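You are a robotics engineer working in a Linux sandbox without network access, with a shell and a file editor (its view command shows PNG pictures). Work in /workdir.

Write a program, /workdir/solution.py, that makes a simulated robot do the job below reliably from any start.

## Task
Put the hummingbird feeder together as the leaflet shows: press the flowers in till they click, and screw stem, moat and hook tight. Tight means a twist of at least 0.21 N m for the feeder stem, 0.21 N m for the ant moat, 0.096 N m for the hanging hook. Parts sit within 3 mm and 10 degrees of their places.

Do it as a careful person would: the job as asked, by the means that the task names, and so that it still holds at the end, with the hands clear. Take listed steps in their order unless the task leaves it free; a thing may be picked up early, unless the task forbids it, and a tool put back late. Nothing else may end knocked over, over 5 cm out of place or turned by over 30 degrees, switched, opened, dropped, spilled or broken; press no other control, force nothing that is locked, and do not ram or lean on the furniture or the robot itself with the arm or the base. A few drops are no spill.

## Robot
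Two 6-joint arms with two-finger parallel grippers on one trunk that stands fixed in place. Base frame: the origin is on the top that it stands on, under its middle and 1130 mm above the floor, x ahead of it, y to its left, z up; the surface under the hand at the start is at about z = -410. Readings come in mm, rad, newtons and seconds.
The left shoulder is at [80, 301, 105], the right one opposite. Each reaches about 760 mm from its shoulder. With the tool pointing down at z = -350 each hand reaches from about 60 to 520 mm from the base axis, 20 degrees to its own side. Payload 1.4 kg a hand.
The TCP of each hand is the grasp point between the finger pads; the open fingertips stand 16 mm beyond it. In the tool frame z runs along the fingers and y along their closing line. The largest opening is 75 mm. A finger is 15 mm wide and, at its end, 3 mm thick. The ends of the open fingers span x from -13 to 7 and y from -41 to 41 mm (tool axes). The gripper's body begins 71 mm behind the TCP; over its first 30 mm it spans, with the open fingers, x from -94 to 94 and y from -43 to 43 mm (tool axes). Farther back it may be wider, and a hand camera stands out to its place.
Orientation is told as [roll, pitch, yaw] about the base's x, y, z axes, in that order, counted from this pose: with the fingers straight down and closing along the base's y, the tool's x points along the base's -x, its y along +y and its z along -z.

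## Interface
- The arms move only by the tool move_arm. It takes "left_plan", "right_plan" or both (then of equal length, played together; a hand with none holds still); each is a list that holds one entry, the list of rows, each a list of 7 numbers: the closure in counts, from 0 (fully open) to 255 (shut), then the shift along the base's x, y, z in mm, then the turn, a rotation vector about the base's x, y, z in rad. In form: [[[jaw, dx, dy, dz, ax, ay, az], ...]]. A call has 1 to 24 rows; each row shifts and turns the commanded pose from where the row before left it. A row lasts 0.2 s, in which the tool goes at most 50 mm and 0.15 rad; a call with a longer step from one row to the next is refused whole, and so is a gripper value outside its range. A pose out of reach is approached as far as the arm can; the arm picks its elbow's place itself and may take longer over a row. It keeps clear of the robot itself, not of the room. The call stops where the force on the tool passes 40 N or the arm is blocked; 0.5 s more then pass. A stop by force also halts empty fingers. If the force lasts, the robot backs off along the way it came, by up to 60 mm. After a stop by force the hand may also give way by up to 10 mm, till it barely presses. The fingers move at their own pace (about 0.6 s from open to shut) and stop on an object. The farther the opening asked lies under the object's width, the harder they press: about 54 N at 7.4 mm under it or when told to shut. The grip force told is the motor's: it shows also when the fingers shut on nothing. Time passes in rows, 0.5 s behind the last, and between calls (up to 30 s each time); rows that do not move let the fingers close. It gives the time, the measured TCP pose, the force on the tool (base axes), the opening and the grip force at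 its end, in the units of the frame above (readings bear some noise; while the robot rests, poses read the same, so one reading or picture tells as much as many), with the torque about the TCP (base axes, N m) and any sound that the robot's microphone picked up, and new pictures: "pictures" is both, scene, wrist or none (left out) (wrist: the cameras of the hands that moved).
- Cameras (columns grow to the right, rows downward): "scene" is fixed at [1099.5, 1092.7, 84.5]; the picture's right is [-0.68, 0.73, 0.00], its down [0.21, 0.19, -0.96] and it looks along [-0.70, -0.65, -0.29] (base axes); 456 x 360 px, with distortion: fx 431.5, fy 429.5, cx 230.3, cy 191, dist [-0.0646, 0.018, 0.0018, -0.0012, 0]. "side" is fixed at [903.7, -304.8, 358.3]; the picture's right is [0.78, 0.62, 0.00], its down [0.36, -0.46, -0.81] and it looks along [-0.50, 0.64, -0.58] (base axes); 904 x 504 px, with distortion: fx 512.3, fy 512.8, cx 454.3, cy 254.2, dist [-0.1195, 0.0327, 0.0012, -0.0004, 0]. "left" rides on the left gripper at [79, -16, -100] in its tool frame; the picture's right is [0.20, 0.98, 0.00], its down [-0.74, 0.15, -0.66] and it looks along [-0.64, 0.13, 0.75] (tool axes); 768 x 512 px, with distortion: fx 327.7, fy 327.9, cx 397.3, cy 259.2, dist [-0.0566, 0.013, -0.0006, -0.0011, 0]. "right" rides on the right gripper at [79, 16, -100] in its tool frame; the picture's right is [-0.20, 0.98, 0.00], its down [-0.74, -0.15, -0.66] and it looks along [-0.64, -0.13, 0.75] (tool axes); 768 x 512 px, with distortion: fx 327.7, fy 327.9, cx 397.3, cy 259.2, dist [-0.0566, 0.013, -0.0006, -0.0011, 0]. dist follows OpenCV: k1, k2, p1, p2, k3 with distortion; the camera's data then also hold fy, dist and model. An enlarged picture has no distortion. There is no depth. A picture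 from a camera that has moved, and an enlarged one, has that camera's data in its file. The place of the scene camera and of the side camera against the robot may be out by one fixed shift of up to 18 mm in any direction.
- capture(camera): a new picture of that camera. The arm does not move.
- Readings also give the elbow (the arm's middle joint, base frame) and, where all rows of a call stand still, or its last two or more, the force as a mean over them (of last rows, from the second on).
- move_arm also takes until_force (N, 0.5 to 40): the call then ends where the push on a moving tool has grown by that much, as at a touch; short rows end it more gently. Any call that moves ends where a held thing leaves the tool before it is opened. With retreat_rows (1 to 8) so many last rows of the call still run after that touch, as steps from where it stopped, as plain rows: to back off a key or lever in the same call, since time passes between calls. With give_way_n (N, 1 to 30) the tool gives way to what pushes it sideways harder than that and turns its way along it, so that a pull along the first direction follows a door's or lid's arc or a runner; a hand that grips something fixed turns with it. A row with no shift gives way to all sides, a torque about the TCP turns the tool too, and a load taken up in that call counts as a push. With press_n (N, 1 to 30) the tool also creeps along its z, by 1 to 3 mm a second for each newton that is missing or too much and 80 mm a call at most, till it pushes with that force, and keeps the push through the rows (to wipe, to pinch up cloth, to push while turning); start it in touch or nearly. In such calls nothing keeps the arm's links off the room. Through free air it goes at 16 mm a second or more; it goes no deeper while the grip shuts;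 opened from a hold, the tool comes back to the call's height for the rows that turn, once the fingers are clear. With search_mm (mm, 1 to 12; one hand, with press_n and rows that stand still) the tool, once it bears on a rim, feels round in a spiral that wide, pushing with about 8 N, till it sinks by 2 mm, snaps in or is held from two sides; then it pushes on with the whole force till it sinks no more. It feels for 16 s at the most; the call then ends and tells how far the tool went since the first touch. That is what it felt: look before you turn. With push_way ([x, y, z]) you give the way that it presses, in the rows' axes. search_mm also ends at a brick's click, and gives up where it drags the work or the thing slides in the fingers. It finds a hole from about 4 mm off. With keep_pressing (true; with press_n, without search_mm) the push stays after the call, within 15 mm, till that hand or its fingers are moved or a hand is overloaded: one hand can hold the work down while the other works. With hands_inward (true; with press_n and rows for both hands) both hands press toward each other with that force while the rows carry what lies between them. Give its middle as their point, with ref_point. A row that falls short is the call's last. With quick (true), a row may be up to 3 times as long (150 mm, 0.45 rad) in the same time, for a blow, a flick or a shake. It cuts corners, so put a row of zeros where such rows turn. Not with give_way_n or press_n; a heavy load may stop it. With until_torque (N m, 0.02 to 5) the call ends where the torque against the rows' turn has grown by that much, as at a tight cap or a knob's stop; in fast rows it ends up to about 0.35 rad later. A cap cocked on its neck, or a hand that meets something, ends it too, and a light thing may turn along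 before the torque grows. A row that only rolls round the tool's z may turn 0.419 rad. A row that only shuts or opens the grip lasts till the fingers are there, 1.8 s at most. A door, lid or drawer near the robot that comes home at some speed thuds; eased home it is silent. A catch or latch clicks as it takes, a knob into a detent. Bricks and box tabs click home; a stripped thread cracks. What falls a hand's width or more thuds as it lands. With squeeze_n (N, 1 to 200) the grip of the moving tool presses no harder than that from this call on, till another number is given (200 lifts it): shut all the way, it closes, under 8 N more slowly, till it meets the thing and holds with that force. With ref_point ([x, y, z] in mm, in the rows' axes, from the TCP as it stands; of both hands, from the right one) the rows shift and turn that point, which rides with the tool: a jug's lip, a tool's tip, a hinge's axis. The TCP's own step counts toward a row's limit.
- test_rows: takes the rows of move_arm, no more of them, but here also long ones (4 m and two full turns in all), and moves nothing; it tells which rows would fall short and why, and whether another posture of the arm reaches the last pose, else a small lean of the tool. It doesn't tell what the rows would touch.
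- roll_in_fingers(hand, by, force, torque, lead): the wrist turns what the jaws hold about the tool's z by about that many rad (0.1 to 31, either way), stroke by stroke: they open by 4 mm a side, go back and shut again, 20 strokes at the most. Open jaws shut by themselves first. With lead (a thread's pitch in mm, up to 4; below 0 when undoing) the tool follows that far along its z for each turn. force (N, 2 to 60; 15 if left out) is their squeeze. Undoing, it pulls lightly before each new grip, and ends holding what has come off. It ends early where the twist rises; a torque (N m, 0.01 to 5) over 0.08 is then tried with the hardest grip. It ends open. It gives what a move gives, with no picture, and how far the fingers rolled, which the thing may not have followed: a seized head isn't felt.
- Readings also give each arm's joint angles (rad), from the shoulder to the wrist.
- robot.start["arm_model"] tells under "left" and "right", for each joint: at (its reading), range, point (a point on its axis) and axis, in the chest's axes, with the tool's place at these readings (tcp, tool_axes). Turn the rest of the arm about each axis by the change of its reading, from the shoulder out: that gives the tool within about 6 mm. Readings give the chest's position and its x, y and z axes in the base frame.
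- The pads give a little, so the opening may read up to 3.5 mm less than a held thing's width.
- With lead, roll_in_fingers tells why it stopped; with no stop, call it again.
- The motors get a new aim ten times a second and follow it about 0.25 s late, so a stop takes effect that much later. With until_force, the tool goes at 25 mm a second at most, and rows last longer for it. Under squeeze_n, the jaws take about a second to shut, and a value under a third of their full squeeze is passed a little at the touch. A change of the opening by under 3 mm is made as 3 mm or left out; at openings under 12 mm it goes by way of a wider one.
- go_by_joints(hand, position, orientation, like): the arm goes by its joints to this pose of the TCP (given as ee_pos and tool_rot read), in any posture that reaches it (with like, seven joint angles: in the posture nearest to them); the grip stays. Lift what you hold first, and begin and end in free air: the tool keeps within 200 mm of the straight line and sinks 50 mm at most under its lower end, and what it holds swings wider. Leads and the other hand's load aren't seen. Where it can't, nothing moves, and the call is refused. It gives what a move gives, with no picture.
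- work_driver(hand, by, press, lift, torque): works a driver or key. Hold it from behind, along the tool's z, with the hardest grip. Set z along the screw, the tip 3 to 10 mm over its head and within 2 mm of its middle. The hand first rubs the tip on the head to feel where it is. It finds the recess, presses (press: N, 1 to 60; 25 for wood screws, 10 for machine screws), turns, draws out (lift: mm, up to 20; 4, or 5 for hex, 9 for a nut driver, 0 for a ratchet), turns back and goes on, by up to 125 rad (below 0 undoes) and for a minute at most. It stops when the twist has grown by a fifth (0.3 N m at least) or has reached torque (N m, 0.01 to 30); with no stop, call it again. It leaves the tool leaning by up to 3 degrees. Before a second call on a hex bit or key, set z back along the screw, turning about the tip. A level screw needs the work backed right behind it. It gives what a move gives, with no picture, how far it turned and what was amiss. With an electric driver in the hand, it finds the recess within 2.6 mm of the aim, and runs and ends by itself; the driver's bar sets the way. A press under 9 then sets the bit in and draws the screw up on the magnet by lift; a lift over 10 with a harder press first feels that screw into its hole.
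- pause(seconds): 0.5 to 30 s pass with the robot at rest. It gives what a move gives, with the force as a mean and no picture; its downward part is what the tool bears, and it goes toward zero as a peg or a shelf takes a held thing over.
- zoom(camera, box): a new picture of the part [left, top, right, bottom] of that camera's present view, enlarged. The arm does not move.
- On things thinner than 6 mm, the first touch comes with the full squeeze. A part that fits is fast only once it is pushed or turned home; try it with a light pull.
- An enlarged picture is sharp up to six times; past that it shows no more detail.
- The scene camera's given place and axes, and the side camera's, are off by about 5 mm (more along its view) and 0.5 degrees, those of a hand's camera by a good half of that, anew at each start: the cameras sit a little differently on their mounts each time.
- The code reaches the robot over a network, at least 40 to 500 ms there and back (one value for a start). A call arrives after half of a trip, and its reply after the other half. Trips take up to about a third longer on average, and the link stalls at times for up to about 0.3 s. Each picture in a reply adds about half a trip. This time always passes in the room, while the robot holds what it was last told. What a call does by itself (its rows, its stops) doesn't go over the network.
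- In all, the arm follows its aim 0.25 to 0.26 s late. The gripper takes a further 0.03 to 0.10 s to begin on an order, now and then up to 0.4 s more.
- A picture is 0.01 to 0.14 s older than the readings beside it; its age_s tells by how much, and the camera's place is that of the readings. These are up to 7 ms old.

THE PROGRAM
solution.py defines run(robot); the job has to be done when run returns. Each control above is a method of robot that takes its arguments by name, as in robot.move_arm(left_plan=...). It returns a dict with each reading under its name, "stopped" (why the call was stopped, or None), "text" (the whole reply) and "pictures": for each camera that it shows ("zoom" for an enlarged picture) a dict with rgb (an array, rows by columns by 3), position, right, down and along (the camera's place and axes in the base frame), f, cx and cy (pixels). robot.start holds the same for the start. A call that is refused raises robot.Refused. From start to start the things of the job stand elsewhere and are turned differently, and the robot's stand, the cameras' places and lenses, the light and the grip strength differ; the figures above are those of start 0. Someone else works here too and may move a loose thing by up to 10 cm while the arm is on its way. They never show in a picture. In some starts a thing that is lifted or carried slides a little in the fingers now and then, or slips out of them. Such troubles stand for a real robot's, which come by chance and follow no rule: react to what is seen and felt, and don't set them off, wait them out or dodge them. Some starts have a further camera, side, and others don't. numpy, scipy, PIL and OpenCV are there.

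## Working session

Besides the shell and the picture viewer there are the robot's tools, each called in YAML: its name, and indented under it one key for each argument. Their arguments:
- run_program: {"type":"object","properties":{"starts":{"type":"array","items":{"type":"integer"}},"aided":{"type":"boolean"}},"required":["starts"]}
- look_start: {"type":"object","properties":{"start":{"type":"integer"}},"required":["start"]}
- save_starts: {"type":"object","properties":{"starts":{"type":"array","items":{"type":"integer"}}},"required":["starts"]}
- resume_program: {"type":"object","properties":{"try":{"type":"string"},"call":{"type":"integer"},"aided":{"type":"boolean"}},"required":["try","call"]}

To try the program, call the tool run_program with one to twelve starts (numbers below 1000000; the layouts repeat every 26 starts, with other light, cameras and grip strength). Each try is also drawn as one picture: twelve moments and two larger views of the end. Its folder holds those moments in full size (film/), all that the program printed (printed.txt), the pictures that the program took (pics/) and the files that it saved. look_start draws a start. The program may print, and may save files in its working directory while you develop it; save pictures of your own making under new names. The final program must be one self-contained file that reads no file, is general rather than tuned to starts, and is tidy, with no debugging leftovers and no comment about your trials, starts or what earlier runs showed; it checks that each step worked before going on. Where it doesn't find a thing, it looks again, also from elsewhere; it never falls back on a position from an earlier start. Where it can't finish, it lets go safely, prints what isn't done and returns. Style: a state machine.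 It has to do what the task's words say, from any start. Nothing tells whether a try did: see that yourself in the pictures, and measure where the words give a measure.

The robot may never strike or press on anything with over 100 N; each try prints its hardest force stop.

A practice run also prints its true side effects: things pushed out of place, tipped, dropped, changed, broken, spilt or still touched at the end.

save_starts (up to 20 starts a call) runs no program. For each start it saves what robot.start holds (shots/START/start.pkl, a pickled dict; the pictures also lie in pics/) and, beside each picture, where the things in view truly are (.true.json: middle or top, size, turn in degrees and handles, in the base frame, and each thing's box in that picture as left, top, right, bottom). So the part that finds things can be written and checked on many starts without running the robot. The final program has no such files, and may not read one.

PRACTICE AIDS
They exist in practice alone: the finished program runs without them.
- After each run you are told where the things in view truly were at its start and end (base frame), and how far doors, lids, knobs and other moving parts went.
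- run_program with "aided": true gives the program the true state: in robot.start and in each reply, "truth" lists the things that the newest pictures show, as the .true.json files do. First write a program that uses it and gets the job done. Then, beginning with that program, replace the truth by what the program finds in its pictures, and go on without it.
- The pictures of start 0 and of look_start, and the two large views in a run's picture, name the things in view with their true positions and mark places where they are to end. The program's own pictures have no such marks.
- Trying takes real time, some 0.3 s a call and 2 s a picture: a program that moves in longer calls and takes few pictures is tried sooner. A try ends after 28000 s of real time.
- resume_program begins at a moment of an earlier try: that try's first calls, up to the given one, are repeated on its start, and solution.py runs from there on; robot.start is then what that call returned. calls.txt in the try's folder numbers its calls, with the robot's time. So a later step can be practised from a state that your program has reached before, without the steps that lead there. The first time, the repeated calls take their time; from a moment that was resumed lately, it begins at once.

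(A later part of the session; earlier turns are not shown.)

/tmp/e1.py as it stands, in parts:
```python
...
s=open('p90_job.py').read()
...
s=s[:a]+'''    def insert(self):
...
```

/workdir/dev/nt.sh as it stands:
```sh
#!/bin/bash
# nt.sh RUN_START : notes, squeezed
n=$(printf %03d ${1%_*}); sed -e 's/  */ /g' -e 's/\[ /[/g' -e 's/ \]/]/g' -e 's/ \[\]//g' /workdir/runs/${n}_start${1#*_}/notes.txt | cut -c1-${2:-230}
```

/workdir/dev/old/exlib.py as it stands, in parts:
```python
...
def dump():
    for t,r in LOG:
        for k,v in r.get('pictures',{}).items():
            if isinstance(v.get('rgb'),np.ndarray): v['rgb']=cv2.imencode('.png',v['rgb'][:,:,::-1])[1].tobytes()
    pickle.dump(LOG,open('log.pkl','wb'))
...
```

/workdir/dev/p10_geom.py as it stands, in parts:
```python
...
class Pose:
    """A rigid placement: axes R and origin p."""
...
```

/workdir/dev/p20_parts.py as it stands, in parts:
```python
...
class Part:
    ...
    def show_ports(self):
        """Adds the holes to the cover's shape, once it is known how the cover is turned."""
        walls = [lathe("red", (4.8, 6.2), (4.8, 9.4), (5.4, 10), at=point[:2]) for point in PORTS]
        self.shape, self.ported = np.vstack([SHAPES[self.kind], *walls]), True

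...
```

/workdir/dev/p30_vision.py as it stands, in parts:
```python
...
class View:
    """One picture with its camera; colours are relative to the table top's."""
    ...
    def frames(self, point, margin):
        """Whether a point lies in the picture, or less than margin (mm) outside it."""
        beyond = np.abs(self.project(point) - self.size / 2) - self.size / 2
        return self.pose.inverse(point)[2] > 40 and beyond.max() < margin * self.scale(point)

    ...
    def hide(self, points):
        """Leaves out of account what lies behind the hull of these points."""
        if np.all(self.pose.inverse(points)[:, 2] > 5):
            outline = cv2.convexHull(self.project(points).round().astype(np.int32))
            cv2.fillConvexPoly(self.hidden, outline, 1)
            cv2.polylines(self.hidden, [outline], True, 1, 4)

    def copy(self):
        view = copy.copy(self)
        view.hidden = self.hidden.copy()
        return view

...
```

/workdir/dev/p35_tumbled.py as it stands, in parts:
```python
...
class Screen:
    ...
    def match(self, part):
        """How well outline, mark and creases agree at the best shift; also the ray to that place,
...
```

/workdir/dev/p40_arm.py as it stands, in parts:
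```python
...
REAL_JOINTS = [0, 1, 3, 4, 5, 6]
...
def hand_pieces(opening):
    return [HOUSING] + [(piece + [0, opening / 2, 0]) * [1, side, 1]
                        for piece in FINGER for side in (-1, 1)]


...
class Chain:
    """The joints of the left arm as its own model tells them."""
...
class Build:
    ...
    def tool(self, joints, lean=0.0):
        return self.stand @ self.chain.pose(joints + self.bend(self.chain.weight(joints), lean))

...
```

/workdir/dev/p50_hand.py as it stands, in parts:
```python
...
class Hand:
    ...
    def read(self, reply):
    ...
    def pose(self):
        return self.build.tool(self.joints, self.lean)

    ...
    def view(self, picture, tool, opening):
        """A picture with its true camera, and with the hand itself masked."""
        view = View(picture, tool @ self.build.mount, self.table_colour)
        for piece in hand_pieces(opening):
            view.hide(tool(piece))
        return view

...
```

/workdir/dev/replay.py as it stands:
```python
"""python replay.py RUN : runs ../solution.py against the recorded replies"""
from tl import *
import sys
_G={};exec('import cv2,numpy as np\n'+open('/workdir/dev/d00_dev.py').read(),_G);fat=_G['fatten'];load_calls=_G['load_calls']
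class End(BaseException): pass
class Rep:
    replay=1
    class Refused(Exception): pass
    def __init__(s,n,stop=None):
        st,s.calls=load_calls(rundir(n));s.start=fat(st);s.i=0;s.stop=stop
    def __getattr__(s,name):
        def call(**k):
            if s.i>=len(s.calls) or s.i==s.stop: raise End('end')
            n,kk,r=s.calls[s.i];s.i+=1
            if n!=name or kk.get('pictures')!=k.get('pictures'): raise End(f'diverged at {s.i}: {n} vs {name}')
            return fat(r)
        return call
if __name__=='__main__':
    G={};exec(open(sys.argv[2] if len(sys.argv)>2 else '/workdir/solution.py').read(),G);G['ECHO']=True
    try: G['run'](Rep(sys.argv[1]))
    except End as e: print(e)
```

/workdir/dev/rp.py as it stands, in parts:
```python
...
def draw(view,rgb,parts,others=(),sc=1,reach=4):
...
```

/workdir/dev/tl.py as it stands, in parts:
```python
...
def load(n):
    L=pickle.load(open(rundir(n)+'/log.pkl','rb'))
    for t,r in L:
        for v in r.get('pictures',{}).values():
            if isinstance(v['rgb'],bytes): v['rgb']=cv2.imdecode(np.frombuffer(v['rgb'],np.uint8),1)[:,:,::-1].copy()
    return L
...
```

```bash
cd /workdir/dev; for s in 173 195; do ./nt.sh 27_$s 170 | awk '/== GRASP hook/{p=1} /== RELEASE hook/{p=0} p' | grep -v " down " ; echo; done
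```

```text
[785] == GRASP hook
[787] at grasp [0.45 -0.19 0.15] T(442 360 z0 y109 t0)
[788] closed 3.10 T(443 360 z0 y116 t0)
[790] held 3 0.82 [1.4 -1.55 -0.] [-0.36 0.08] T(443 360 z41 y116 t1) [434.3 351.04 42.63]
[790] == CARRY hook
[794] held 3 0.73 [0.01 -0.09 -0.] [-0.24 -0.25] T(305 366 z200 y-149 t1) [292.87 362.04 198.41]
[794] feeder 0 False 12 0.85 459 [0.38 0.93 0.] 0.01 T(304 369 z0 y43 t0)
[794] == INSERT hook
[796] lower (0, 5) 181.00 [-3.94 4.41 180.73] T(302 373 z182 y-149 t2) 
[797] lower (0, 5) 177.75 [-4.02 4.68 177.17] T(301 373 z179 y-149 t2) 
[798] lower (0, 5) 174.50 [-3.96 4.1 175.96] T(301 373 z178 y-149 t1) 
[799] lower (0, 5) 171.25 [-3.74 3.9 175.44] T(302 373 z178 y-149 t1) 
[802] held 3 0.62 [0.28 0.07 -0.] [0.06 0.01] T(305 369 z185 y-149 t1) [292.38 364.16 186.53]
[802] held 12 0.65 [1.05 0.73 -0.35] [9.67 -7.96] T(305 369 z185 y-149 t1) [293.15 364.81 186.19]
[802] feeder 0 False 12 0.86 441 [0.52 -0.29 0.] -0.00 T(304 369 z0 y43 t0)
[803] feeder 0 True 12 0.49 84 [0.95 0.55 -0.] -0.00 T(304 369 z0 y43 t0)
[806] lower (0, 0) 175.50 [-0.54 0.17 178.38] T(307 370 z178 y-149 t2) 
[809] held 3 0.61 [0.21 0.15 -0.] [-0.02 0.02] T(306 369 z185 y-150 t1) [293.67 364.7 186.12]
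[809] held 12 0.63 [0.8 0.24 -0.16] [2.44 -6.5] T(306 369 z185 y-150 t1) [294.26 364.79 185.97]
[809] feeder 0 False 12 0.82 420 [0.12 -0.07 0.] 0.02 T(304 369 z0 y43 t0)
[810] feeder 0 True 12 0.50 90 [0.77 0.39 -0.] 0.00 T(304 369 z0 y43 t0)
[812] lower (0, 0) 175.50 [0.11 0.17 178.51] T(307 369 z178 y-149 t1) 
[815] held 3 0.65 [0.02 -0.01 -0.] [0.01 -0.01] T(307 368 z186 y-149 t1) [294.87 363.74 186.76]
[815] held 12 0.63 [0.69 0.2 -0.18] [3.99 -7.38] T(307 368 z186 y-149 t1) [295.53 363.94 186.58]
[815] feeder 0 False 12 0.85 432 [0.2 0.1 0.] 0.01 T(304 369 z0 y43 t0)
[816] feeder 0 True 12 0.50 87 [0.84 0.46 -0.] -0.00 T(304 369 z0 y43 t0)
[819] lower (1.3, 0) 175.50 [1.11 0.32 178.34] T(308 370 z178 y-149 t1) 
[822] held 3 0.67 [-0.06 -0.05 -0.] [-0.04 -0.] T(305 369 z185 y-149 t1) [292.49 364.79 185.81]
[822] held 12 0.64 [0.49 0.04 -0.01] [2.38 -6.58] T(305 369 z185 y-149 t1) [293.04 364.87 185.8]
[822] feeder 0 False 12 0.83 423 [0.12 -0.26 0.] 0.03 T(304 370 z0 y43 t0)
[823] feeder 0 True 12 0.52 87 [0.88 0.46 -0.] -0.00 T(304 370 z0 y43 t0)
[826] lower (-1.3, 0) 175.50 [-1.28 -0.72 178.36] T(307 369 z178 y-149 t1) 
[829] held 3 0.68 [0.03 -0.02 -0.] [-0.06 -0.1] T(309 370 z186 y-149 t1) [296.21 365.33 186.63]
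[829] held 12 0.72 [0.74 0.13 -0.13] [2.4 -6.3] T(309 370 z186 y-149 t1) [296.92 365.49 186.5]
[829] feeder 0 False 12 0.82 411 [-1. -0.14 -0.] 0.02 T(304 370 z0 y43 t0)
[830] feeder 0 True 12 0.48 90 [0.79 0.44 -0.] -0.00 T(304 370 z0 y43 t0)
[832] lower (0, 1.3) 175.50 [-0.43 1.09 178.55] T(306 371 z178 y-149 t1) 
[835] held 3 0.66 [0.12 0.04 -0.] [0.06 0.1] T(308 368 z187 y-149 t1) [295.25 363.78 187.62]
[835] held 12 0.65 [0.31 -0.22 -0.12] [-3. -0.81] T(308 368 z187 y-149 t1) [295.44 363.52 187.51]
[835] feeder 0 False 12 0.83 423 [0.52 -0.32 -0.] 0.01 T(304 370 z0 y43 t0)
[836] feeder 0 True 12 0.47 84 [0.78 0.4 -0.] -0.00 T(304 370 z0 y43 t0)
[841] lower (0, -1.3) 175.50 [-0.24 -1.46 178.23] T(307 368 z178 y-149 t1) 
[844] held 3 0.64 [-0.12 -0.18 -0.] [-0.04 -0.05] T(306 369 z186 y-149 t1) [293.65 364.24 186.91]
[844] held 12 0.60 [0.6 0.34 -0.3] [8.59 -8.84] T(306 369 z186 y-149 t1) [294.37 364.77 186.61]
[844] feeder 0 False 12 0.85 432 [0.15 0.44 0.] 0.03 T(304 370 z0 y43 t0)
[845] feeder 0 True 12 0.50 87 [0.96 0.54 -0.] 0.00 T(304 370 z0 y43 t0)
[850] lower (2.5, 0.6) 175.50 [2.58 1.42 178.39] T(310 372 z178 y-149 t1) 
[853] held 3 0.64 [-0.06 -0.12 -0.01] [-0.07 -0.13] T(307 368 z185 y-149 t1) [294.64 363.8 185.62]
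[853] held 12 0.67 [0.71 0.19 -0.3] [3.56 -7.16] T(307 368 z185 y-149 t1) [295.41 364.11 185.33]
[853] feeder 0 False 12 0.85 426 [0.04 -0.22 0.] 0.02 T(304 370 z0 y43 t0)
[854] feeder 0 True 12 0.50 84 [0.84 0.46 -0.] 0.00 T(304 370 z0 y43 t0)
[856] lower (-2.5, -0.6) 175.50 [-2.5 -1.68 176.05] T(304 369 z175 y-149 t2) 
[857] lower (-2.5, -0.6) 172.75 [-1.98 -1.57 175.15] T(305 368 z174 y-149 t1) 

[805] == GRASP hook
[807] at grasp [-0.68 0.25 -0.8] T(525 366 z0 y108 t0)
[808] closed 2.90 T(525 366 z0 y111 t0)
[810] held 3 0.81 [-0.01 -0.18 -0.] [-0.24 -0.03] T(524 366 z39 y111 t1) [521.37 358.43 39.61]
[810] == CARRY hook
[813] held 3 0.86 [-0.14 0.01 -0.] [0.01 0.18] T(329 332 z199 y-173 t0) [325.93 328.49 197.74]
[813] feeder 0 False 12 0.99 534 [0.72 -0.85 0.01] -1.95 T(333 333 z0 y107 t0)
[813] == INSERT hook
[815] lower (0, 5) 181.00 [-0.87 5.53 181.75] T(332 338 z183 y-173 t0) 
[816] lower (0, 5) 177.75 [-0.52 5.28 178.72] T(332 338 z180 y-173 t0) 
[817] lower (0, 5) 174.50 [-0.92 5.24 176.68] T(332 338 z178 y-173 t0) 
[818] lower (0, 5) 171.25 [-0.77 5.7 176.52] T(332 338 z178 y-173 t0) 
[821] held 3 0.82 [-0.01 -0.03 -0.01] [-0.06 0.1] T(334 332 z187 y-173 t0) [329.99 329.55 187.62]
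[821] feeder 0 False 12 0.97 498 [-0.02 0.14 0.01] 2.78 T(333 333 z0 y107 t0)
[822] feeder 0 True 12 0.59 111 [1.33 0.31 0.] -0.00 T(333 333 z0 y107 t0)
[824] lower (0, 0) 175.50 [0.18 0.4 178.19] T(335 334 z178 y-174 t0) 
[827] held 3 0.82 [-0.01 0.03 -0.01] [-0.17 0.09] T(334 334 z187 y-174 t0) [330.29 331.63 187.22]
[827] feeder 0 False 12 0.99 498 [-1.04 -0.43 0.01] -0.47 T(333 333 z0 y107 t0)
[828] feeder 0 True 12 0.52 96 [-0.03 0.8 0.01] -0.00 T(333 333 z0 y107 t0)
[830] lower (0, 0) 175.50 [0.56 0.66 178.33] T(334 334 z178 y-174 t1) 
[833] held 3 0.81 [-0.08 -0. -0.01] [-0.06 0.09] T(334 334 z186 y-174 t1) [330.08 331.04 186.26]
[833] feeder 0 False 12 0.97 483 [0.08 -0.53 0.01] -2.70 T(333 333 z0 y107 t0)
[834] feeder 0 True 12 0.59 108 [1.23 0.35 0.] -0.00 T(333 333 z0 y107 t0)
[837] lower (1.3, 0) 175.50 [2.34 0.66 178.15] T(337 334 z178 y-173 t1) 
[840] held 3 0.80 [-0.01 0.06 -0.01] [-0.1 0.12] T(334 334 z186 y-174 t0) [330.45 330.97 187.09]
[840] feeder 0 False 12 0.96 489 [-0.81 -0.69 0.] -3.75 T(333 333 z0 y107 t0)
[841] feeder 0 True 12 0.57 105 [1.34 0.22 0.] 0.00 T(333 333 z0 y107 t0)
[846] lower (-1.3, 0) 175.50 [-0.57 -0.82 178.31] T(335 334 z178 y-173 t1) 
[849] held 3 0.80 [0.08 0.05 -0.01] [-0.06 0.09] T(335 332 z187 y-173 t1) [331.35 329.71 187.27]
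[849] feeder 0 False 12 0.99 495 [-1.59 -0.08 0.01] 3.48 T(333 333 z0 y107 t0)
[850] feeder 0 True 12 0.58 108 [1.24 0.29 0.] -0.00 T(333 333 z0 y107 t0)
[855] lower (0, 1.3) 175.50 [-0.19 1.41 178.26] T(335 335 z178 y-174 t1) 
[858] held 3 0.82 [-0.04 -0.03 -0.01] [-0.02 0.11] T(335 334 z187 y-173 t1) [331.22 330.63 187.28]
[858] feeder 0 False 12 0.97 480 [-0.94 -1.04 0.01] -2.94 T(333 333 z0 y107 t0)
[859] feeder 0 True 12 0.57 108 [1.29 0.36 0.] -0.00 T(333 333 z0 y107 t0)
[861] lower (0, -1.3) 175.50 [-0.02 -1.45 178.13] T(335 332 z178 y-173 t1) 
[864] held 3 0.80 [-0.12 0. -0.01] [-0.01 0.15] T(334 333 z186 y-174 t1) [329.94 329.96 186.29]
[864] feeder 0 False 12 0.98 495 [-0.97 0.04 0.] 3.64 T(333 333 z0 y107 t0)
[865] feeder 0 True 12 0.60 105 [1.3 0.38 0.] 0.00 T(333 333 z0 y107 t0)
[867] lower (2.5, 0.6) 175.50 [1.39 0.8 177.89] T(337 334 z178 y-174 t1) 
[870] held 3 0.79 [0.07 0.01 -0.01] [-0.02 0.07] T(335 334 z186 y-174 t1) [331.34 331.04 186.61]
[870] feeder 0 False 12 0.98 492 [-1.37 -0.45 0.01] 0.32 T(333 333 z0 y107 t0)
[871] feeder 0 True 12 0.58 108 [1.26 0.28 0.] -0.00 T(333 333 z0 y107 t0)
[873] lower (-2.5, -0.6) 175.50 [-2.87 -0.21 176.1] T(332 333 z176 y-174 t1) 
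[874] lower (-2.5, -0.6) 172.75 [-2.1 -0.34 174.35] T(333 333 z174 y-174 t0) 
[875] lower (-2.5, -0.6) 170.00 [-1.41 0.22 173.83] T(333 333 z174 y-173 t0) 
```

```bash
cd /workdir/dev; cat > t12.py <<'EOF'
# replay a run with the v27 code and pickle the state at each close look
import sys,glob,pickle,copy
from replay import *
G={};exec(''.join(open(f).read() for f in sorted(glob.glob('/workdir/dev/old/v27/p[0-9][0-9]_*.py'))+['/workdir/dev/d00_dev.py']),G)
run=sys.argv[1];rep=Rep(run);spy=G['Spy'](rep);job=G['Job'](spy);OUT=[]
old=G['Bench'].see_feeder
def P(p): return (p.kind,p.pose.p.copy(),p.pose.R.copy(),p.ported)
def sf(s,view,held=(),close=False):
    if held and job.part.small:
        rec=dict(call=rep.i,close=close,feeder=[P(p) for p in s.feeder],part=P(job.part),tool=(job.hand.pose.p,job.hand.pose.R),cam=(view.pose.p,view.pose.R),opening=job.hand.opening,table=job.hand.table_colour,ports=list(job.ports),
          pic=list(rep.calls[rep.i-1][2]['pictures'].values())[0],truth=copy.deepcopy(list(G['TRUTH'].values())))
        r=old(s,view,held,close);rec['after']=[P(p) for p in s.feeder];OUT.append(rec);return r
    return old(s,view,held,close)
G['Bench'].see_feeder=sf
try: job.run()
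except End as e: print(e)
pickle.dump(OUT,open('/workdir/dev/looks_%s.pkl'%run,'wb'));print(run,len(OUT),rep.i)
EOF
(timeout 570 python t12.py 27_195 & timeout 570 python t12.py 27_173; wait) 2>&1 | tail; python - <<'EOF'
import pickle
L=pickle.load(open('/workdir/dev/looks_27_195.pkl','rb'))
print(L[-1]['truth'][:2])
EOF
```

```text
The feeder is put together.
27_195 59 1120
The feeder is put together.
27_173 49 1140
[{'name': 'nectar dish', 'centre': [333.0, 333.0, -379.0], 'size': [132.0, 132.0, 62.0], 'yaw': 107.0, 'tilt': 0, 'foot_top_z': [-410.0, -348.0]}, {'name': 'perch ring', 'centre': [332.0, 333.0, -386.0], 'size': [180.0, 180.0, 11.0], 'yaw': 115.0, 'tilt': 0, 'foot_top_z': [-392.0, -381.0]}]
```

```bash
cd /workdir/dev; cat > t13.py <<'EOF'
from rp import *
import sys
def mk(t):
    p=Part(t[0],Pose(t[1],t[2]))
    if t[3]: p.show_ports()
    return p
def load(rec):
    pic=fat({'pictures':{'a':rec['pic']}})['pictures']['a'];tool=Pose(*rec['tool'])
    v=View(pic,Pose(*rec['cam']),rec['table'])
    for piece in hand_pieces(rec['opening']): v.hide(tool(piece))
    return v,pic['rgb'],[mk(t) for t in rec['after']],mk(rec['part'])
if __name__=='__main__':
    ims=[]
    for run,call in (('27_195',822),('27_173',810)):
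        rec=[r for r in pickle.load(open('looks_%s.pkl'%run,'rb')) if r['call']==call][0]
        v,rgb,F,p=load(rec);print(rgb.shape)
        core=[q for q in F if q.kind in('moat','shade','stem')]
        ims.append(np.hstack([rgb,draw(v,rgb,core+[p],[])]))
    cv2.imwrite('/workdir/pics/s1.png',np.vstack(ims)[:,:,::-1])
EOF
python t13.py
```

```text
(512, 768, 3)
(512, 768, 3)
```

View /workdir/pics/s1.png

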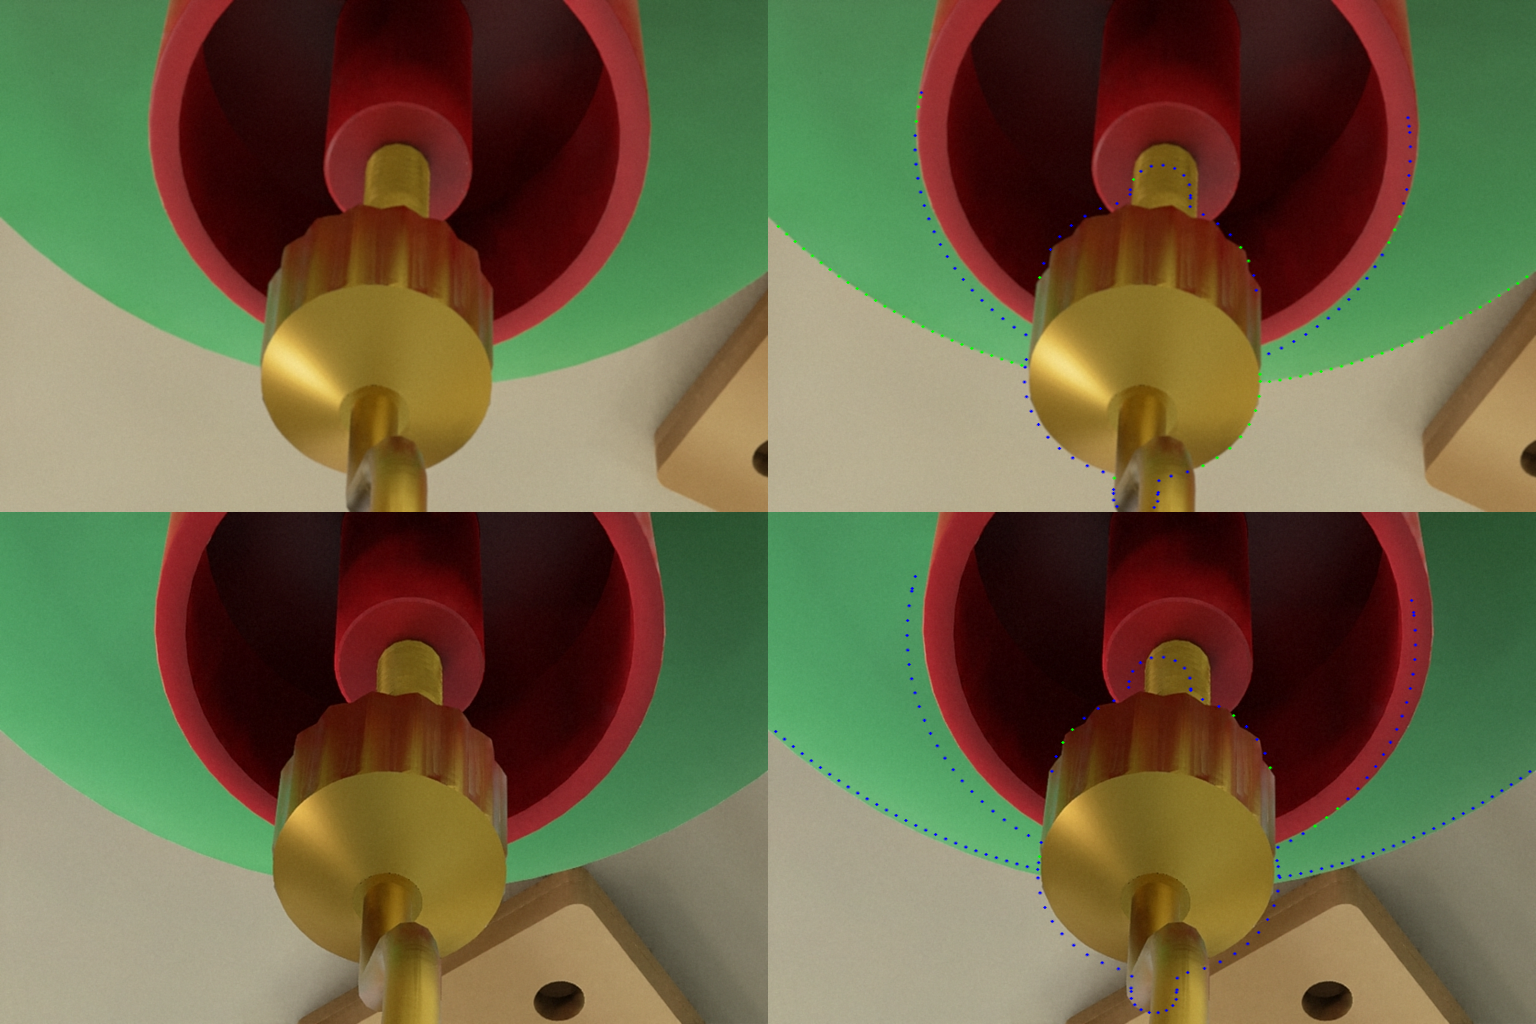

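```bash
cd /workdir/dev; cat > t14.py <<'EOF'
from rp import *
import os,pickle
rows=[]
for d in sorted(os.listdir('../runs')):
    if d[:3] not in('023','026','027'): continue
    try: st,calls,*_=pickle.load(open('../runs/'+d+'/calls.pkl','rb'))
    except Exception as e: continue
    ch=Chain(st);best=[]
    for i,(n,k,r) in enumerate(calls):
        if n!='move_arm' or 'left_joint angles' not in r: continue
        j=np.array(r['left_joint angles'])[REAL_JOINTS];tool,pts,ax=ch.frames(j)
        seg=np.linspace(pts[2],pts[3],21);seg2=np.linspace(pts[3],pts[4],5)
        def dist(P): return np.hypot(np.maximum(0,P[:,0]-165),np.maximum(0,np.maximum(P[:,2],-45-P[:,2])))
        D=dist(seg);b='blocked' in str(r['stopped']) or 'blocked' in r['text']
        best.append((D.min(),i+1,D.argmin(),dist(seg2).min(),b,pts[2].round(),pts[3].round(),pts[4].round()))
    m=min(best,key=lambda b:b[0]);print(d,'%.0f call %d at %d/20 w%.0f'%m[:4],*m[5:])
    for b in best:
        if b[4]: print('    BLOCKED %.0f call %d at %d/20 w%.0f'%b[:4],*b[5:])
print(ch.points,ch.axes)
EOF
python t14.py
```

```text
023_start12 62 call 694 at 20/20 w62 [314. 320. 226.] [227. 313. -11.] [297. 319. -57.]
023_start13 61 call 558 at 3/20 w156 [206. 538.  53.] [ 300.  691. -124.] [ 336.  750. -171.]
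023_start14 75 call 602 at 0/20 w193 [227. 520.  43.] [ 340.  669. -127.] [ 377.  718. -184.]
023_start15 53 call 547 at 2/20 w151 [200. 538.  42.] [ 303.  713. -108.] [ 333.  766. -166.]
    BLOCKED 62 call 631 at 0/20 w162 [205. 537.  47.] [327. 735. -51.] [ 362.  793. -101.]
023_start16 42 call 560 at 20/20 w42 [312. 349. 222.] [207. 328.  -7.] [278. 342. -49.]
023_start17 101 call 27 at 20/20 w101 [280. 187. 239.] [266. 194. -13.] [324. 164. -65.]
023_start18 55 call 560 at 1/20 w166 [207. 533.  37.] [ 308.  694. -129.] [ 344.  750. -180.]
023_start19 59 call 613 at 2/20 w162 [207. 535.  46.] [ 306.  693. -125.] [ 338.  744. -182.]
023_start20 53 call 541 at 2/20 w156 [202. 537.  41.] [ 301.  703. -121.] [ 334.  757. -176.]
023_start21 71 call 616 at 0/20 w218 [234.  95.  17.] [ 362.  -55. -140.] [ 393.  -91. -209.]
023_start22 49 call 510 at 3/20 w138 [193. 545.  51.] [ 284.  711. -115.] [ 313.  765. -173.]
023_start24 54 call 548 at 1/20 w161 [204. 534.  38.] [ 308.  702. -120.] [ 329.  737. -193.]
026_start12 100 call 27 at 20/20 w100 [281. 187. 238.] [265. 195. -14.] [323. 165. -66.]
026_start130 43 call 287 at 20/20 w43 [320. 386. 179.] [208. 349. -44.] [ 260.  367. -106.]
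026_start131 69 call 639 at 20/20 w69 [325. 307. 202.] [234. 304. -33.] [306. 306. -76.]
026_start133 80 call 313 at 20/20 w80 [324. 350. 194.] [245. 335. -45.] [ 301.  346. -107.]
026_start135 89 call 389 at 19/20 w89 [277. 462. 188.] [252. 443. -62.] [ 308.  485. -109.]
026_start137 101 call 27 at 20/20 w101 [281. 187. 238.] [266. 194. -14.] [324. 164. -66.]
026_start140 99 call 339 at 20/20 w99 [326. 311. 200.] [264. 308. -44.] [ 319.  311. -107.]
026_start144 77 call 641 at 0/20 w193 [228. 520.  45.] [ 341.  669. -125.] [ 378.  717. -183.]
026_start15 62 call 589 at 4/20 w143 [202. 543.  67.] [ 288.  690. -119.] [ 320.  745. -173.]
026_start151 53 call 622 at 20/20 w52 [162.  81. 248.] [212. -26.  25.] [230. -63. -49.]
026_start153 67 call 616 at 1/20 w175 [216. 529.  46.] [ 318.  679. -130.] [ 355.  732. -183.]
026_start17 101 call 27 at 20/20 w101 [280. 186. 239.] [266. 194. -13.] [324. 164. -66.]
027_start173 54 call 533 at 5/20 w133 [195. 547.  69.] [ 275.  694. -120.] [ 307.  753. -171.]
027_start180 85 call 547 at 0/20 w227 [244. 502.  32.] [ 378.  649. -123.] [ 405.  679. -197.]
027_start183 72 call 587 at 20/20 w72 [324. 303. 205.] [237. 302. -31.] [308. 303. -75.]
027_start186 55 call 561 at 4/20 w143 [198. 543.  58.] [ 285.  697. -122.] [ 316.  752. -178.]
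027_start189 54 call 557 at 4/20 w139 [197. 545.  64.] [ 277.  690. -126.] [ 310.  750. -175.]
027_start192 45 call 533 at 20/20 w45 [283. 360. 263.] [202. 339.  25.] [275. 358. -11.]
    BLOCKED 46 call 522 at 20/20 w46 [295. 363. 245.] [210. 340.   9.] [283. 360. -27.]
    BLOCKED 45 call 528 at 20/20 w45 [278. 361. 270.] [197. 338.  32.] [270. 359.  -3.]
    BLOCKED 45 call 533 at 20/20 w45 [283. 360. 263.] [202. 339.  25.] [275. 358. -11.]
027_start195 61 call 601 at 3/20 w156 [206. 538.  53.] [ 300.  691. -124.] [ 336.  750. -172.]
027_start197 60 call 570 at 4/20 w144 [201. 543.  63.] [ 288.  692. -120.] [ 320.  748. -174.]
027_start199 56 call 588 at 5/20 w136 [196. 546.  67.] [ 279.  696. -119.] [ 311.  754. -170.]
027_start205 67 call 719 at 1/20 w176 [216. 529.  45.] [ 319.  679. -129.] [ 356.  733. -183.]
027_start207 67 call 686 at 4/20 w157 [209. 538.  62.] [ 298.  678. -128.] [ 334.  735. -178.]
027_start210 50 call 520 at 4/20 w134 [192. 547.  60.] [ 276.  703. -120.] [ 306.  760. -174.]
[[ 60.1 300.1  64.1]
 [ 79.5 305.1 105. ]
 [115.4 314.3 366.4]
 [359.6 377.  358.1]
 [397.6 386.8 284. ]
 [359.3 376.7 248.8]] [[ 0.    0.   -1.  ]
 [-0.25  0.97  0.  ]
 [-0.25  0.97  0.  ]
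 [-0.25  0.97  0.  ]
 [ 0.97  0.25 -0.  ]
 [ 0.    0.01  1.  ]]
```

```bash
cd /workdir/dev; cat > t15.py <<'EOF'
import os,pickle,numpy as np
n=0
for d in sorted(os.listdir('../runs')):
    try: st,calls,*_=pickle.load(open('../runs/'+d+'/calls.pkl','rb'))
    except Exception as e: continue
    if 'truth' not in st or len(calls)<60: continue
    n+=1;last={};out=[]
    for i,r in enumerate([st]+[c[2] for c in calls]):
        T=r.get('truth') or []
        for t in T:
            k=t['name'].split()[-1]
            if k=='port': continue
            c=np.array(t['centre'])
            if k in last:
                c0,i0=last[k]
                if np.linalg.norm(c-c0)>18 and abs(c[2]-c0[2])<2 and c[2]<-355 and t['tilt']==0 and (k=='dish' or np.linalg.norm(c[:2]-last.get('dish',(c+99,))[0][:2])>30) and k not in('ring','guard','cover') or (k in('ring','guard','cover') and np.linalg.norm(c-c0)>18 and abs(c[2]-c0[2])<2 and c[2]<-396):
                    out.append('%s@%d-%d (%d,%d)->(%d,%d) %d'%(k,i0,i,*c0[:2],*c[:2],np.linalg.norm(c-c0)))
            last[k]=(c,i)
    print(d,len(calls),'; '.join(out))
print(n)
EOF
python t15.py
```

```text
009_start0 116 
009_start29 116 guard@90-91 (494,123)->(507,188) 66
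010_start0 70 
013_start0 189 
014_start0 255 
014_start57 255 
015_start0 297 
016_start0 258 
016_start83 258 
017_start0 156 
018_start0 378 
019_start0 255 
020_start0 1333 
020_start29 941 ring@51-52 (289,49)->(235,79) 61
021_start29 999 ring@51-52 (289,49)->(235,79) 61
022_start1 404 
022_start10 390 
022_start11 408 
022_start12 218 
022_start2 381 
022_start3 438 
022_start4 432 
022_start5 381 
022_start6 420 
022_start7 436 
022_start8 404 
022_start9 407 
023_start12 773 cover@120-121 (305,503)->(276,590) 91
023_start13 1002 
023_start14 1019 
023_start15 633 
023_start16 977 
023_start17 124 
023_start18 979 cover@124-125 (346,527)->(347,598) 71
023_start19 1212 
023_start20 969 
023_start21 1014 
023_start22 989 
023_start24 960 
024_start104 346 cover@283-284 (308,529)->(277,588) 66; dish@339-340 (343,366)->(342,308) 58
024_start105 331 dish@325-326 (331,312)->(331,251) 61
024_start106 317 shade@223-224 (303,741)->(287,828) 88; dish@310-311 (333,354)->(334,294) 60
024_start107 323 dish@312-313 (312,325)->(300,342) 20; dish@316-317 (292,350)->(295,318) 32; dish@318-319 (296,316)->(302,297) 19
024_start108 330 
024_start109 332 
024_start110 336 
024_start111 329 dish@323-324 (367,300)->(365,240) 60
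025_start1 703 
025_start12 1090 
025_start17 712 moat@429-430 (455,13)->(428,98) 89
025_start20 11367 
025_start22 859 
025_start3 595 
025_start6 942 dish@205-206 (367,357)->(348,355) 19
025_start8 653 
026_start12 817 
026_start130 1093 dish@18-19 (343,367)->(276,373) 67
026_start131 1036 
026_start133 937 
026_start135 953 
026_start137 951 
026_start140 468 ring@51-52 (298,78)->(330,129) 60; ring@52-53 (330,129)->(342,149) 23
026_start144 1060 
026_start15 1095 
026_start151 1038 
026_start153 958 
026_start17 367 
027_start173 1140 
027_start180 984 
027_start183 977 
027_start186 1011 
027_start189 1028 
027_start192 986 dish@18-19 (321,307)->(308,373) 67
027_start195 1120 
027_start197 979 cover@121-122 (314,493)->(243,461) 77
027_start199 1106 dish@792-793 (321,365)->(283,325) 55
027_start205 1116 
027_start207 1107 
027_start210 973 
79
```

```bash
cd /workdir/dev; ./nt.sh 27_199 220 | awk -F'[][]' '$2>=768 && $2<=812'; grep -E "^ *(78[6-9]|79[0-7])[ :.]" ../runs/027_start199/calls.txt | cut -c1-220
```

```text
[768] tighten 0.20 42.75 T(309 366 z139 y87 t0) T(308 366 z1 y37 t0) 
[769] tighten 0.22 48.93 T(309 367 z139 y86 t0) T(308 367 z1 y37 t0) 
[770] tighten 0.20 41.38 T(310 367 z139 y84 t0) T(309 367 z1 y35 t0) 
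[771] tighten 0.23 43.06 T(310 368 z139 y83 t0) T(310 368 z0 y34 t0) 
[772] tighten 0.24 45.53 T(311 368 z139 y81 t0) T(310 368 z0 y33 t0) 
[773] tighten 0.26 47.85 T(311 368 z139 y80 t0) T(311 368 z0 y33 t0) 
[774] tighten 0.25 44.67 T(312 368 z139 y79 t0) T(311 368 z0 y32 t0) 
[775] tighten 0.27 47.46 T(312 369 z139 y77 t0) T(312 369 z0 y30 t0) 
[776] tighten 0.25 44.12 T(313 368 z139 y76 t0) T(313 369 z0 y29 t0) 
[777] tighten 0.25 45.32 T(314 369 z139 y74 t0) T(313 369 z0 y28 t0) 
[778] tighten 0.23 40.71 T(314 368 z139 y73 t0) T(314 369 z0 y26 t0) 
[779] tighten 0.25 43.69 T(315 369 z139 y71 t0) T(315 369 z0 y25 t0) 
[780] tighten 0.28 35.73 T(316 368 z139 y69 t0) T(316 368 z0 y23 t0) 
[781] tighten 0.28 40.08 T(317 368 z139 y68 t0) T(317 368 z0 y22 t0) 
[782] tighten 0.24 41.72 T(317 368 z139 y67 t0) T(317 368 z0 y21 t0) 
[783] tighten 0.23 36.79 T(318 367 z139 y65 t0) T(318 368 z0 y20 t0) 
[784] tighten 0.25 35.60 T(319 366 z139 y63 t0) T(318 367 z0 y18 t0) 
[785] tighten 0.24 38.87 T(319 366 z139 y62 t0) T(319 366 z0 y18 t0) 
[786] tighten 0.25 41.30 T(319 366 z139 y61 t0) T(319 366 z0 y16 t0) 
[787] tighten 0.23 48.50 T(320 365 z139 y60 t0) T(320 366 z0 y16 t0) 
[788] tighten 0.27 38.61 T(320 365 z139 y58 t0) T(320 365 z0 y14 t0) 
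[792] == SCREW moat
[795] down [-0.35 -0.89 2.46] [0. 0. 0. 0. 0. 0.] [-1. 1. -1. -1. -1. -1.]
[796] feeder 0 False 12 0.02 15 [-0.64 -1.86 0.] 0.04 T(284 316 z0 y48 t0)
[796] feeder 0 False 13 0.02 16 [-1.91 0.08 0.23] 0.00 T(284 316 z0 y48 t0)
[796] feeder 20 False 12 0.07 37 [-16.55 -15.72 -0.] -0.01 T(284 316 z0 y48 t0)
[796] feeder 20 False 13 0.08 60 [-19.77 -14.86 -4.02] 0.14 T(284 316 z0 y48 t0)
[796] feeder 115.00 False 12 0.64 336 [-25.92 -39.43 -0.01] -23.26 T(284 316 z0 y48 t0)
[796] SETBACK the feeder is not where it was
[796] == RECOVER moat
[800] == SCREW moat
[802] down [-0.87 2.24 1.17] [-5. -3. 1. 5. -9. -5.] [-1. 1. -1. -1. -1. -1.]
[803] feeder 0 False 12 0.63 468 [0.22 1.06 -0.] 0.41 T(284 316 z0 y48 t0)
[804] feeder 0 True 12 0.44 159 [1.35 -0.52 -0.01] -0.00 T(284 316 z0 y48 t0)
[805] down [-0.37 0.85 0.67] [-9. -6. -0. 11. -10. -11.] [-1. 1. -1. -1. -1. -1.]
[806] regrip 46.20 [0.12 1.68 0.82] T(286 316 z139 y91 t0)
[806] == TIGHTEN moat
[808] tighten -0.02 22.27 T(286 316 z139 y91 t0) T(286 316 z0 y47 t0) 
[809] tighten 0.10 39.75 T(286 316 z139 y91 t0) T(286 316 z0 y47 t0) 
[810] tighten 0.19 45.75 T(286 317 z139 y90 t0) T(286 317 z0 y46 t0) 
[811] tighten 0.24 54.80 T(286 317 z139 y89 t0) T(286 317 z0 y46 t0) 
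[812] tighten 0.29 50.70 T(287 318 z139 y88 t0) T(287 318 z0 y45 t0) 
786 1417.5 s move_arm
787 1418.6 s move_arm
788 1419.6 s move_arm
789 1420.7 s move_arm
790 1422.0 s move_arm
791 1423.0 s move_arm
792 1424.1 s move_arm
793 1429.6 s move_arm
794 1430.6 s move_arm
795 1433.1 s move_arm
796 1433.3 s capture
797 1435.8 s move_arm
```

```bash
cd /workdir/dev; ./nt.sh 27_199 220 | awk -F'[][]' '($2>=738 && $2<=768) || ($2>=806 && $2<=826)'; cat > t16.py <<'EOF'
import re,os,sys,numpy as np
for d in sorted(os.listdir('../runs')):
    if d[:3] not in sys.argv[1:]: continue
    out=[];cur=[]
    for l in open('../runs/'+d+'/notes.txt'):
        m=re.match(r'\[(\d+)\] == (\w+) (\w+)',l)
        if m and m[2]=='TIGHTEN': kind=m[3]
        t=re.match(r'\[(\d+)\]\s+tighten (\S+) (\S+)(?: T\((-?\d+) (-?\d+) z(-?\d+) y(-?\d+) t(\d+)\) T\((-?\d+) (-?\d+) z(-?\d+) y(-?\d+) t(\d+)\))?',l)
        if t: cur.append([float(x or 0) for x in t.groups()])
        elif cur:
            c=np.array(cur);out.append('%s n%d %.2f d%d/%d°'%(kind[0],len(c),np.median(c[-5:,1]),np.linalg.norm(c[-1,8:10]-c[0,8:10]),(c[0,11]-c[-1,11]+180)%360-180));cur=[]
    print(d,' | '.join(out))
EOF
python t16.py 023 026 027
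```

```text
[740] == SCREW moat
[743] down [-0.38 -1.32 1.09] [0. 0. 0. 0. 0. 0.] [-1. 1. -1. -1. -1. -1.]
[744] feeder 0 False 12 0.76 507 [0.63 2.4 0.] 0.00 T(311 355 z0 y55 t0)
[745] feeder 0 True 12 0.67 204 [-0.68 0.08 -0.03] -0.00 T(311 355 z0 y55 t0)
[746] down [-0.17 0.45 1.44] [3. -2. 3. -0. 1. 0.] [-1. 1. -1. -1. -1. -1.]
[747] regrip 46.60 [-0.16 0.64 1.47] T(312 355 z139 y-108 t0)
[750] stroke False 0.06 [-1.99 -0.1 -3.79] [-0.49 -0.66] T(311 356 z139 y-173 t0) T(311 355 z0 y54 t0) 
[751] stroke False 0.06 [-2.24 2.19 -2.82] [-0.67 0.63] T(310 359 z140 y119 t1) T(309 358 z1 y51 t1) 
[752] ! ['stopped in row 8 (left hand): the torque grew by the amount asked; the commanded pose is now the measured one']
[752] stroke True -0.03 [-5.82 9.95 -1.38] [-0.6 2.28] T(307 365 z140 y101 t1) T(306 365 z1 y42 t1) 
[753] == TIGHTEN moat
[755] tighten -0.01 11.07 T(309 363 z140 y103 t1) T(307 362 z1 y44 t1) 
[756] tighten 0.09 34.34 T(309 363 z140 y103 t1) T(307 362 z1 y44 t1) 
[757] tighten 0.18 42.39 T(308 363 z140 y102 t1) T(307 363 z1 y43 t1) 
[758] tighten 0.23 44.59 T(308 363 z139 y101 t0) T(307 363 z1 y43 t0) 
[759] tighten 0.21 44.96 T(308 363 z140 y99 t1) T(307 363 z1 y43 t1) 
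[760] tighten 0.17 46.61 T(308 363 z140 y98 t1) T(307 363 z1 y42 t0) 
[761] tighten 0.21 46.04 T(308 364 z140 y97 t1) T(307 363 z1 y42 t0) 
[762] tighten 0.22 43.49 T(308 364 z140 y95 t1) T(307 364 z1 y41 t0) 
[763] tighten 0.22 46.50 T(308 364 z140 y94 t1) T(307 364 z1 y41 t0) 
[764] tighten 0.25 46.85 T(308 364 z139 y92 t0) T(307 364 z1 y40 t0) 
[765] tighten 0.24 46.03 T(309 365 z140 y91 t0) T(308 365 z1 y40 t0) 
[766] tighten 0.20 48.65 T(309 365 z140 y90 t1) T(308 365 z1 y39 t1) 
[767] tighten 0.23 49.02 T(309 366 z140 y88 t1) T(308 366 z1 y38 t1) 
[768] tighten 0.20 42.75 T(309 366 z139 y87 t0) T(308 366 z1 y37 t0) 
[806] regrip 46.20 [0.12 1.68 0.82] T(286 316 z139 y91 t0)
[806] == TIGHTEN moat
[808] tighten -0.02 22.27 T(286 316 z139 y91 t0) T(286 316 z0 y47 t0) 
[809] tighten 0.10 39.75 T(286 316 z139 y91 t0) T(286 316 z0 y47 t0) 
[810] tighten 0.19 45.75 T(286 317 z139 y90 t0) T(286 317 z0 y46 t0) 
[811] tighten 0.24 54.80 T(286 317 z139 y89 t0) T(286 317 z0 y46 t0) 
[812] tighten 0.29 50.70 T(287 318 z139 y88 t0) T(287 318 z0 y45 t0) 
[813] tighten 0.27 54.44 T(287 318 z139 y87 t0) T(287 318 z0 y44 t0) 
[814] tighten 0.30 54.80 T(287 318 z139 y85 t0) T(287 318 z0 y43 t0) 
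[815] tighten 0.25 57.64 T(287 319 z139 y84 t0) T(287 319 z0 y42 t0) 
[816] tighten 0.31 65.39 T(287 319 z139 y83 t0) T(287 319 z0 y42 t0) 
[820] tight after 3.20 idle 0.06
[821] == CHECK moat
[822] feeder 0 False 12 0.69 514 [3.12 1.26 -0.] -0.77 T(287 318 z0 y42 t0)
[822] check 0.95 [-1.18 0.26 -0.] [-1.52 -1.53] 0.81 T(287 318 z139 y83 t0) T(287 318 z0 y42 t0)
[822] == CHOOSE None
[822] == APPROACH hook
[826] down [-1.53 -0.08 -1.97] [-11. -7. -0. 12. -10. -12.] [-1. 1. -1. -1. -1. -1.]
023_start12 s n26 0.29 d3/6°
023_start13 s n16 0.29 d0/3° | m n9 -0.04 d0/0° | m n21 0.29 d1/4° | h n13 0.20 d0/1°
023_start14 s n15 0.30 d0/2° | m n21 0.29 d2/4° | h n14 0.19 d1/2°
023_start15 s n16 0.29 d2/4°
023_start16 s n13 0.30 d1/2° | m n9 0.01 d0/1° | m n24 0.30 d1/4° | h n15 0.18 d0/2°
023_start17 
023_start18 s n20 0.31 d1/2° | m n17 0.30 d1/2° | h n14 0.18 d1/1°
023_start19 s n9 0.01 d1/0° | s n13 0.29 d1/1° | m n9 0.03 d0/0° | m n9 0.01 d0/1° | m n9 0.03 d0/1° | m n9 0.01 d0/0° | m n9 0.01 d0/0° | m n9 0.01 d0/0° | m n20 0.29 d2/4° | h n9 0.02 d0/0° | h n9 0.03 d0/0° | h n9 0.02 d1/0° | h n12 0.17 d1/1°
023_start20 s n19 0.31 d0/3° | m n22 0.28 d1/4° | h n13 0.19 d1/1°
023_start21 s n14 0.29 d1/3° | m n9 -0.01 d0/0° | m n17 0.29 d0/3° | h n17 0.17 d0/2°
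023_start22 s n16 0.32 d0/3° | m n9 0.00 d0/0° | m n9 -0.03 d0/0° | m n9 0.00 d0/1° | m n14 0.29 d1/2° | h n17 0.19 d0/2°
023_start24 s n16 0.34 d1/3° | m n9 0.00 d0/0° | m n20 0.29 d1/4° | h n13 0.23 d1/1°
026_start12 
026_start130 s n19 0.29 d1/3° | m n9 -0.01 d0/0° | m n14 0.29 d0/2° | h n19 0.17 d0/1°
026_start131 s n14 0.31 d1/2° | m n17 0.29 d0/3° | h n9 0.03 d1/0° | h n13 0.20 d0/2°
026_start133 
026_start135 
026_start137 
026_start140 
026_start144 s n23 0.34 d1/3° | m n17 0.29 d2/4°
026_start15 s n17 0.32 d1/3° | m n9 -0.01 d1/0° | m n9 -0.04 d1/0° | m n9 -0.05 d0/0° | m n21 0.31 d1/4°
026_start151 s n16 0.30 d0/3° | m n20 0.30 d1/3° | h n12 0.17 d0/1°
026_start153 s n19 0.29 d2/2° | m n9 0.02 d0/0° | m n17 0.30 d2/2°
026_start17 
027_start173 s n18 0.29 d0/2° | m n9 -0.04 d0/0° | m n25 0.31 d4/8° | h n9 0.00 d0/0° | h n9 -0.01 d0/0° | h n23 0.19 d1/1°
027_start180 s n16 0.32 d0/2° | m n19 0.29 d0/3° | h n9 0.01 d0/0° | h n23 0.20 d1/1°
027_start183 s n19 0.29 d0/3° | m n16 0.29 d1/2° | h n15 0.19 d0/1°
027_start186 s n24 0.29 d1/4° | m n17 0.29 d1/3° | h n13 0.19 d0/1°
027_start189 s n20 0.35 d0/4° | m n9 -0.01 d1/0° | m n9 0.00 d0/0° | m n19 0.29 d1/3° | h n13 0.19 d0/1°
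027_start192 s n14 0.31 d0/2° | m n9 -0.02 d0/0° | m n26 0.29 d0/3° | h n14 0.17 d1/1°
027_start195 s n15 0.29 d0/2° | m n25 0.29 d3/7° | h n9 0.00 d0/1° | h n20 0.20 d0/1°
027_start197 s n17 0.30 d0/2° | m n21 0.31 d0/3° | h n15 0.18 d1/2°
027_start199 s n17 0.30 d2/3° | m n34 0.25 d13/30° | m n9 0.29 d3/5° | h n24 0.20 d1/2°
027_start205 s n9 0.00 d1/0° | s n9 0.00 d1/1° | s n9 0.01 d1/1° | s n9 -0.03 d1/0° | s n15 0.29 d1/2° | m n16 0.29 d1/3° | h n14 0.20 d1/1°
027_start207 s n22 0.32 d1/4° | m n23 0.30 d6/9° | h n13 0.17 d1/1°
027_start210 s n16 0.30 d1/3° | m n17 0.29 d1/2° | h n15 0.19 d0/1°
```

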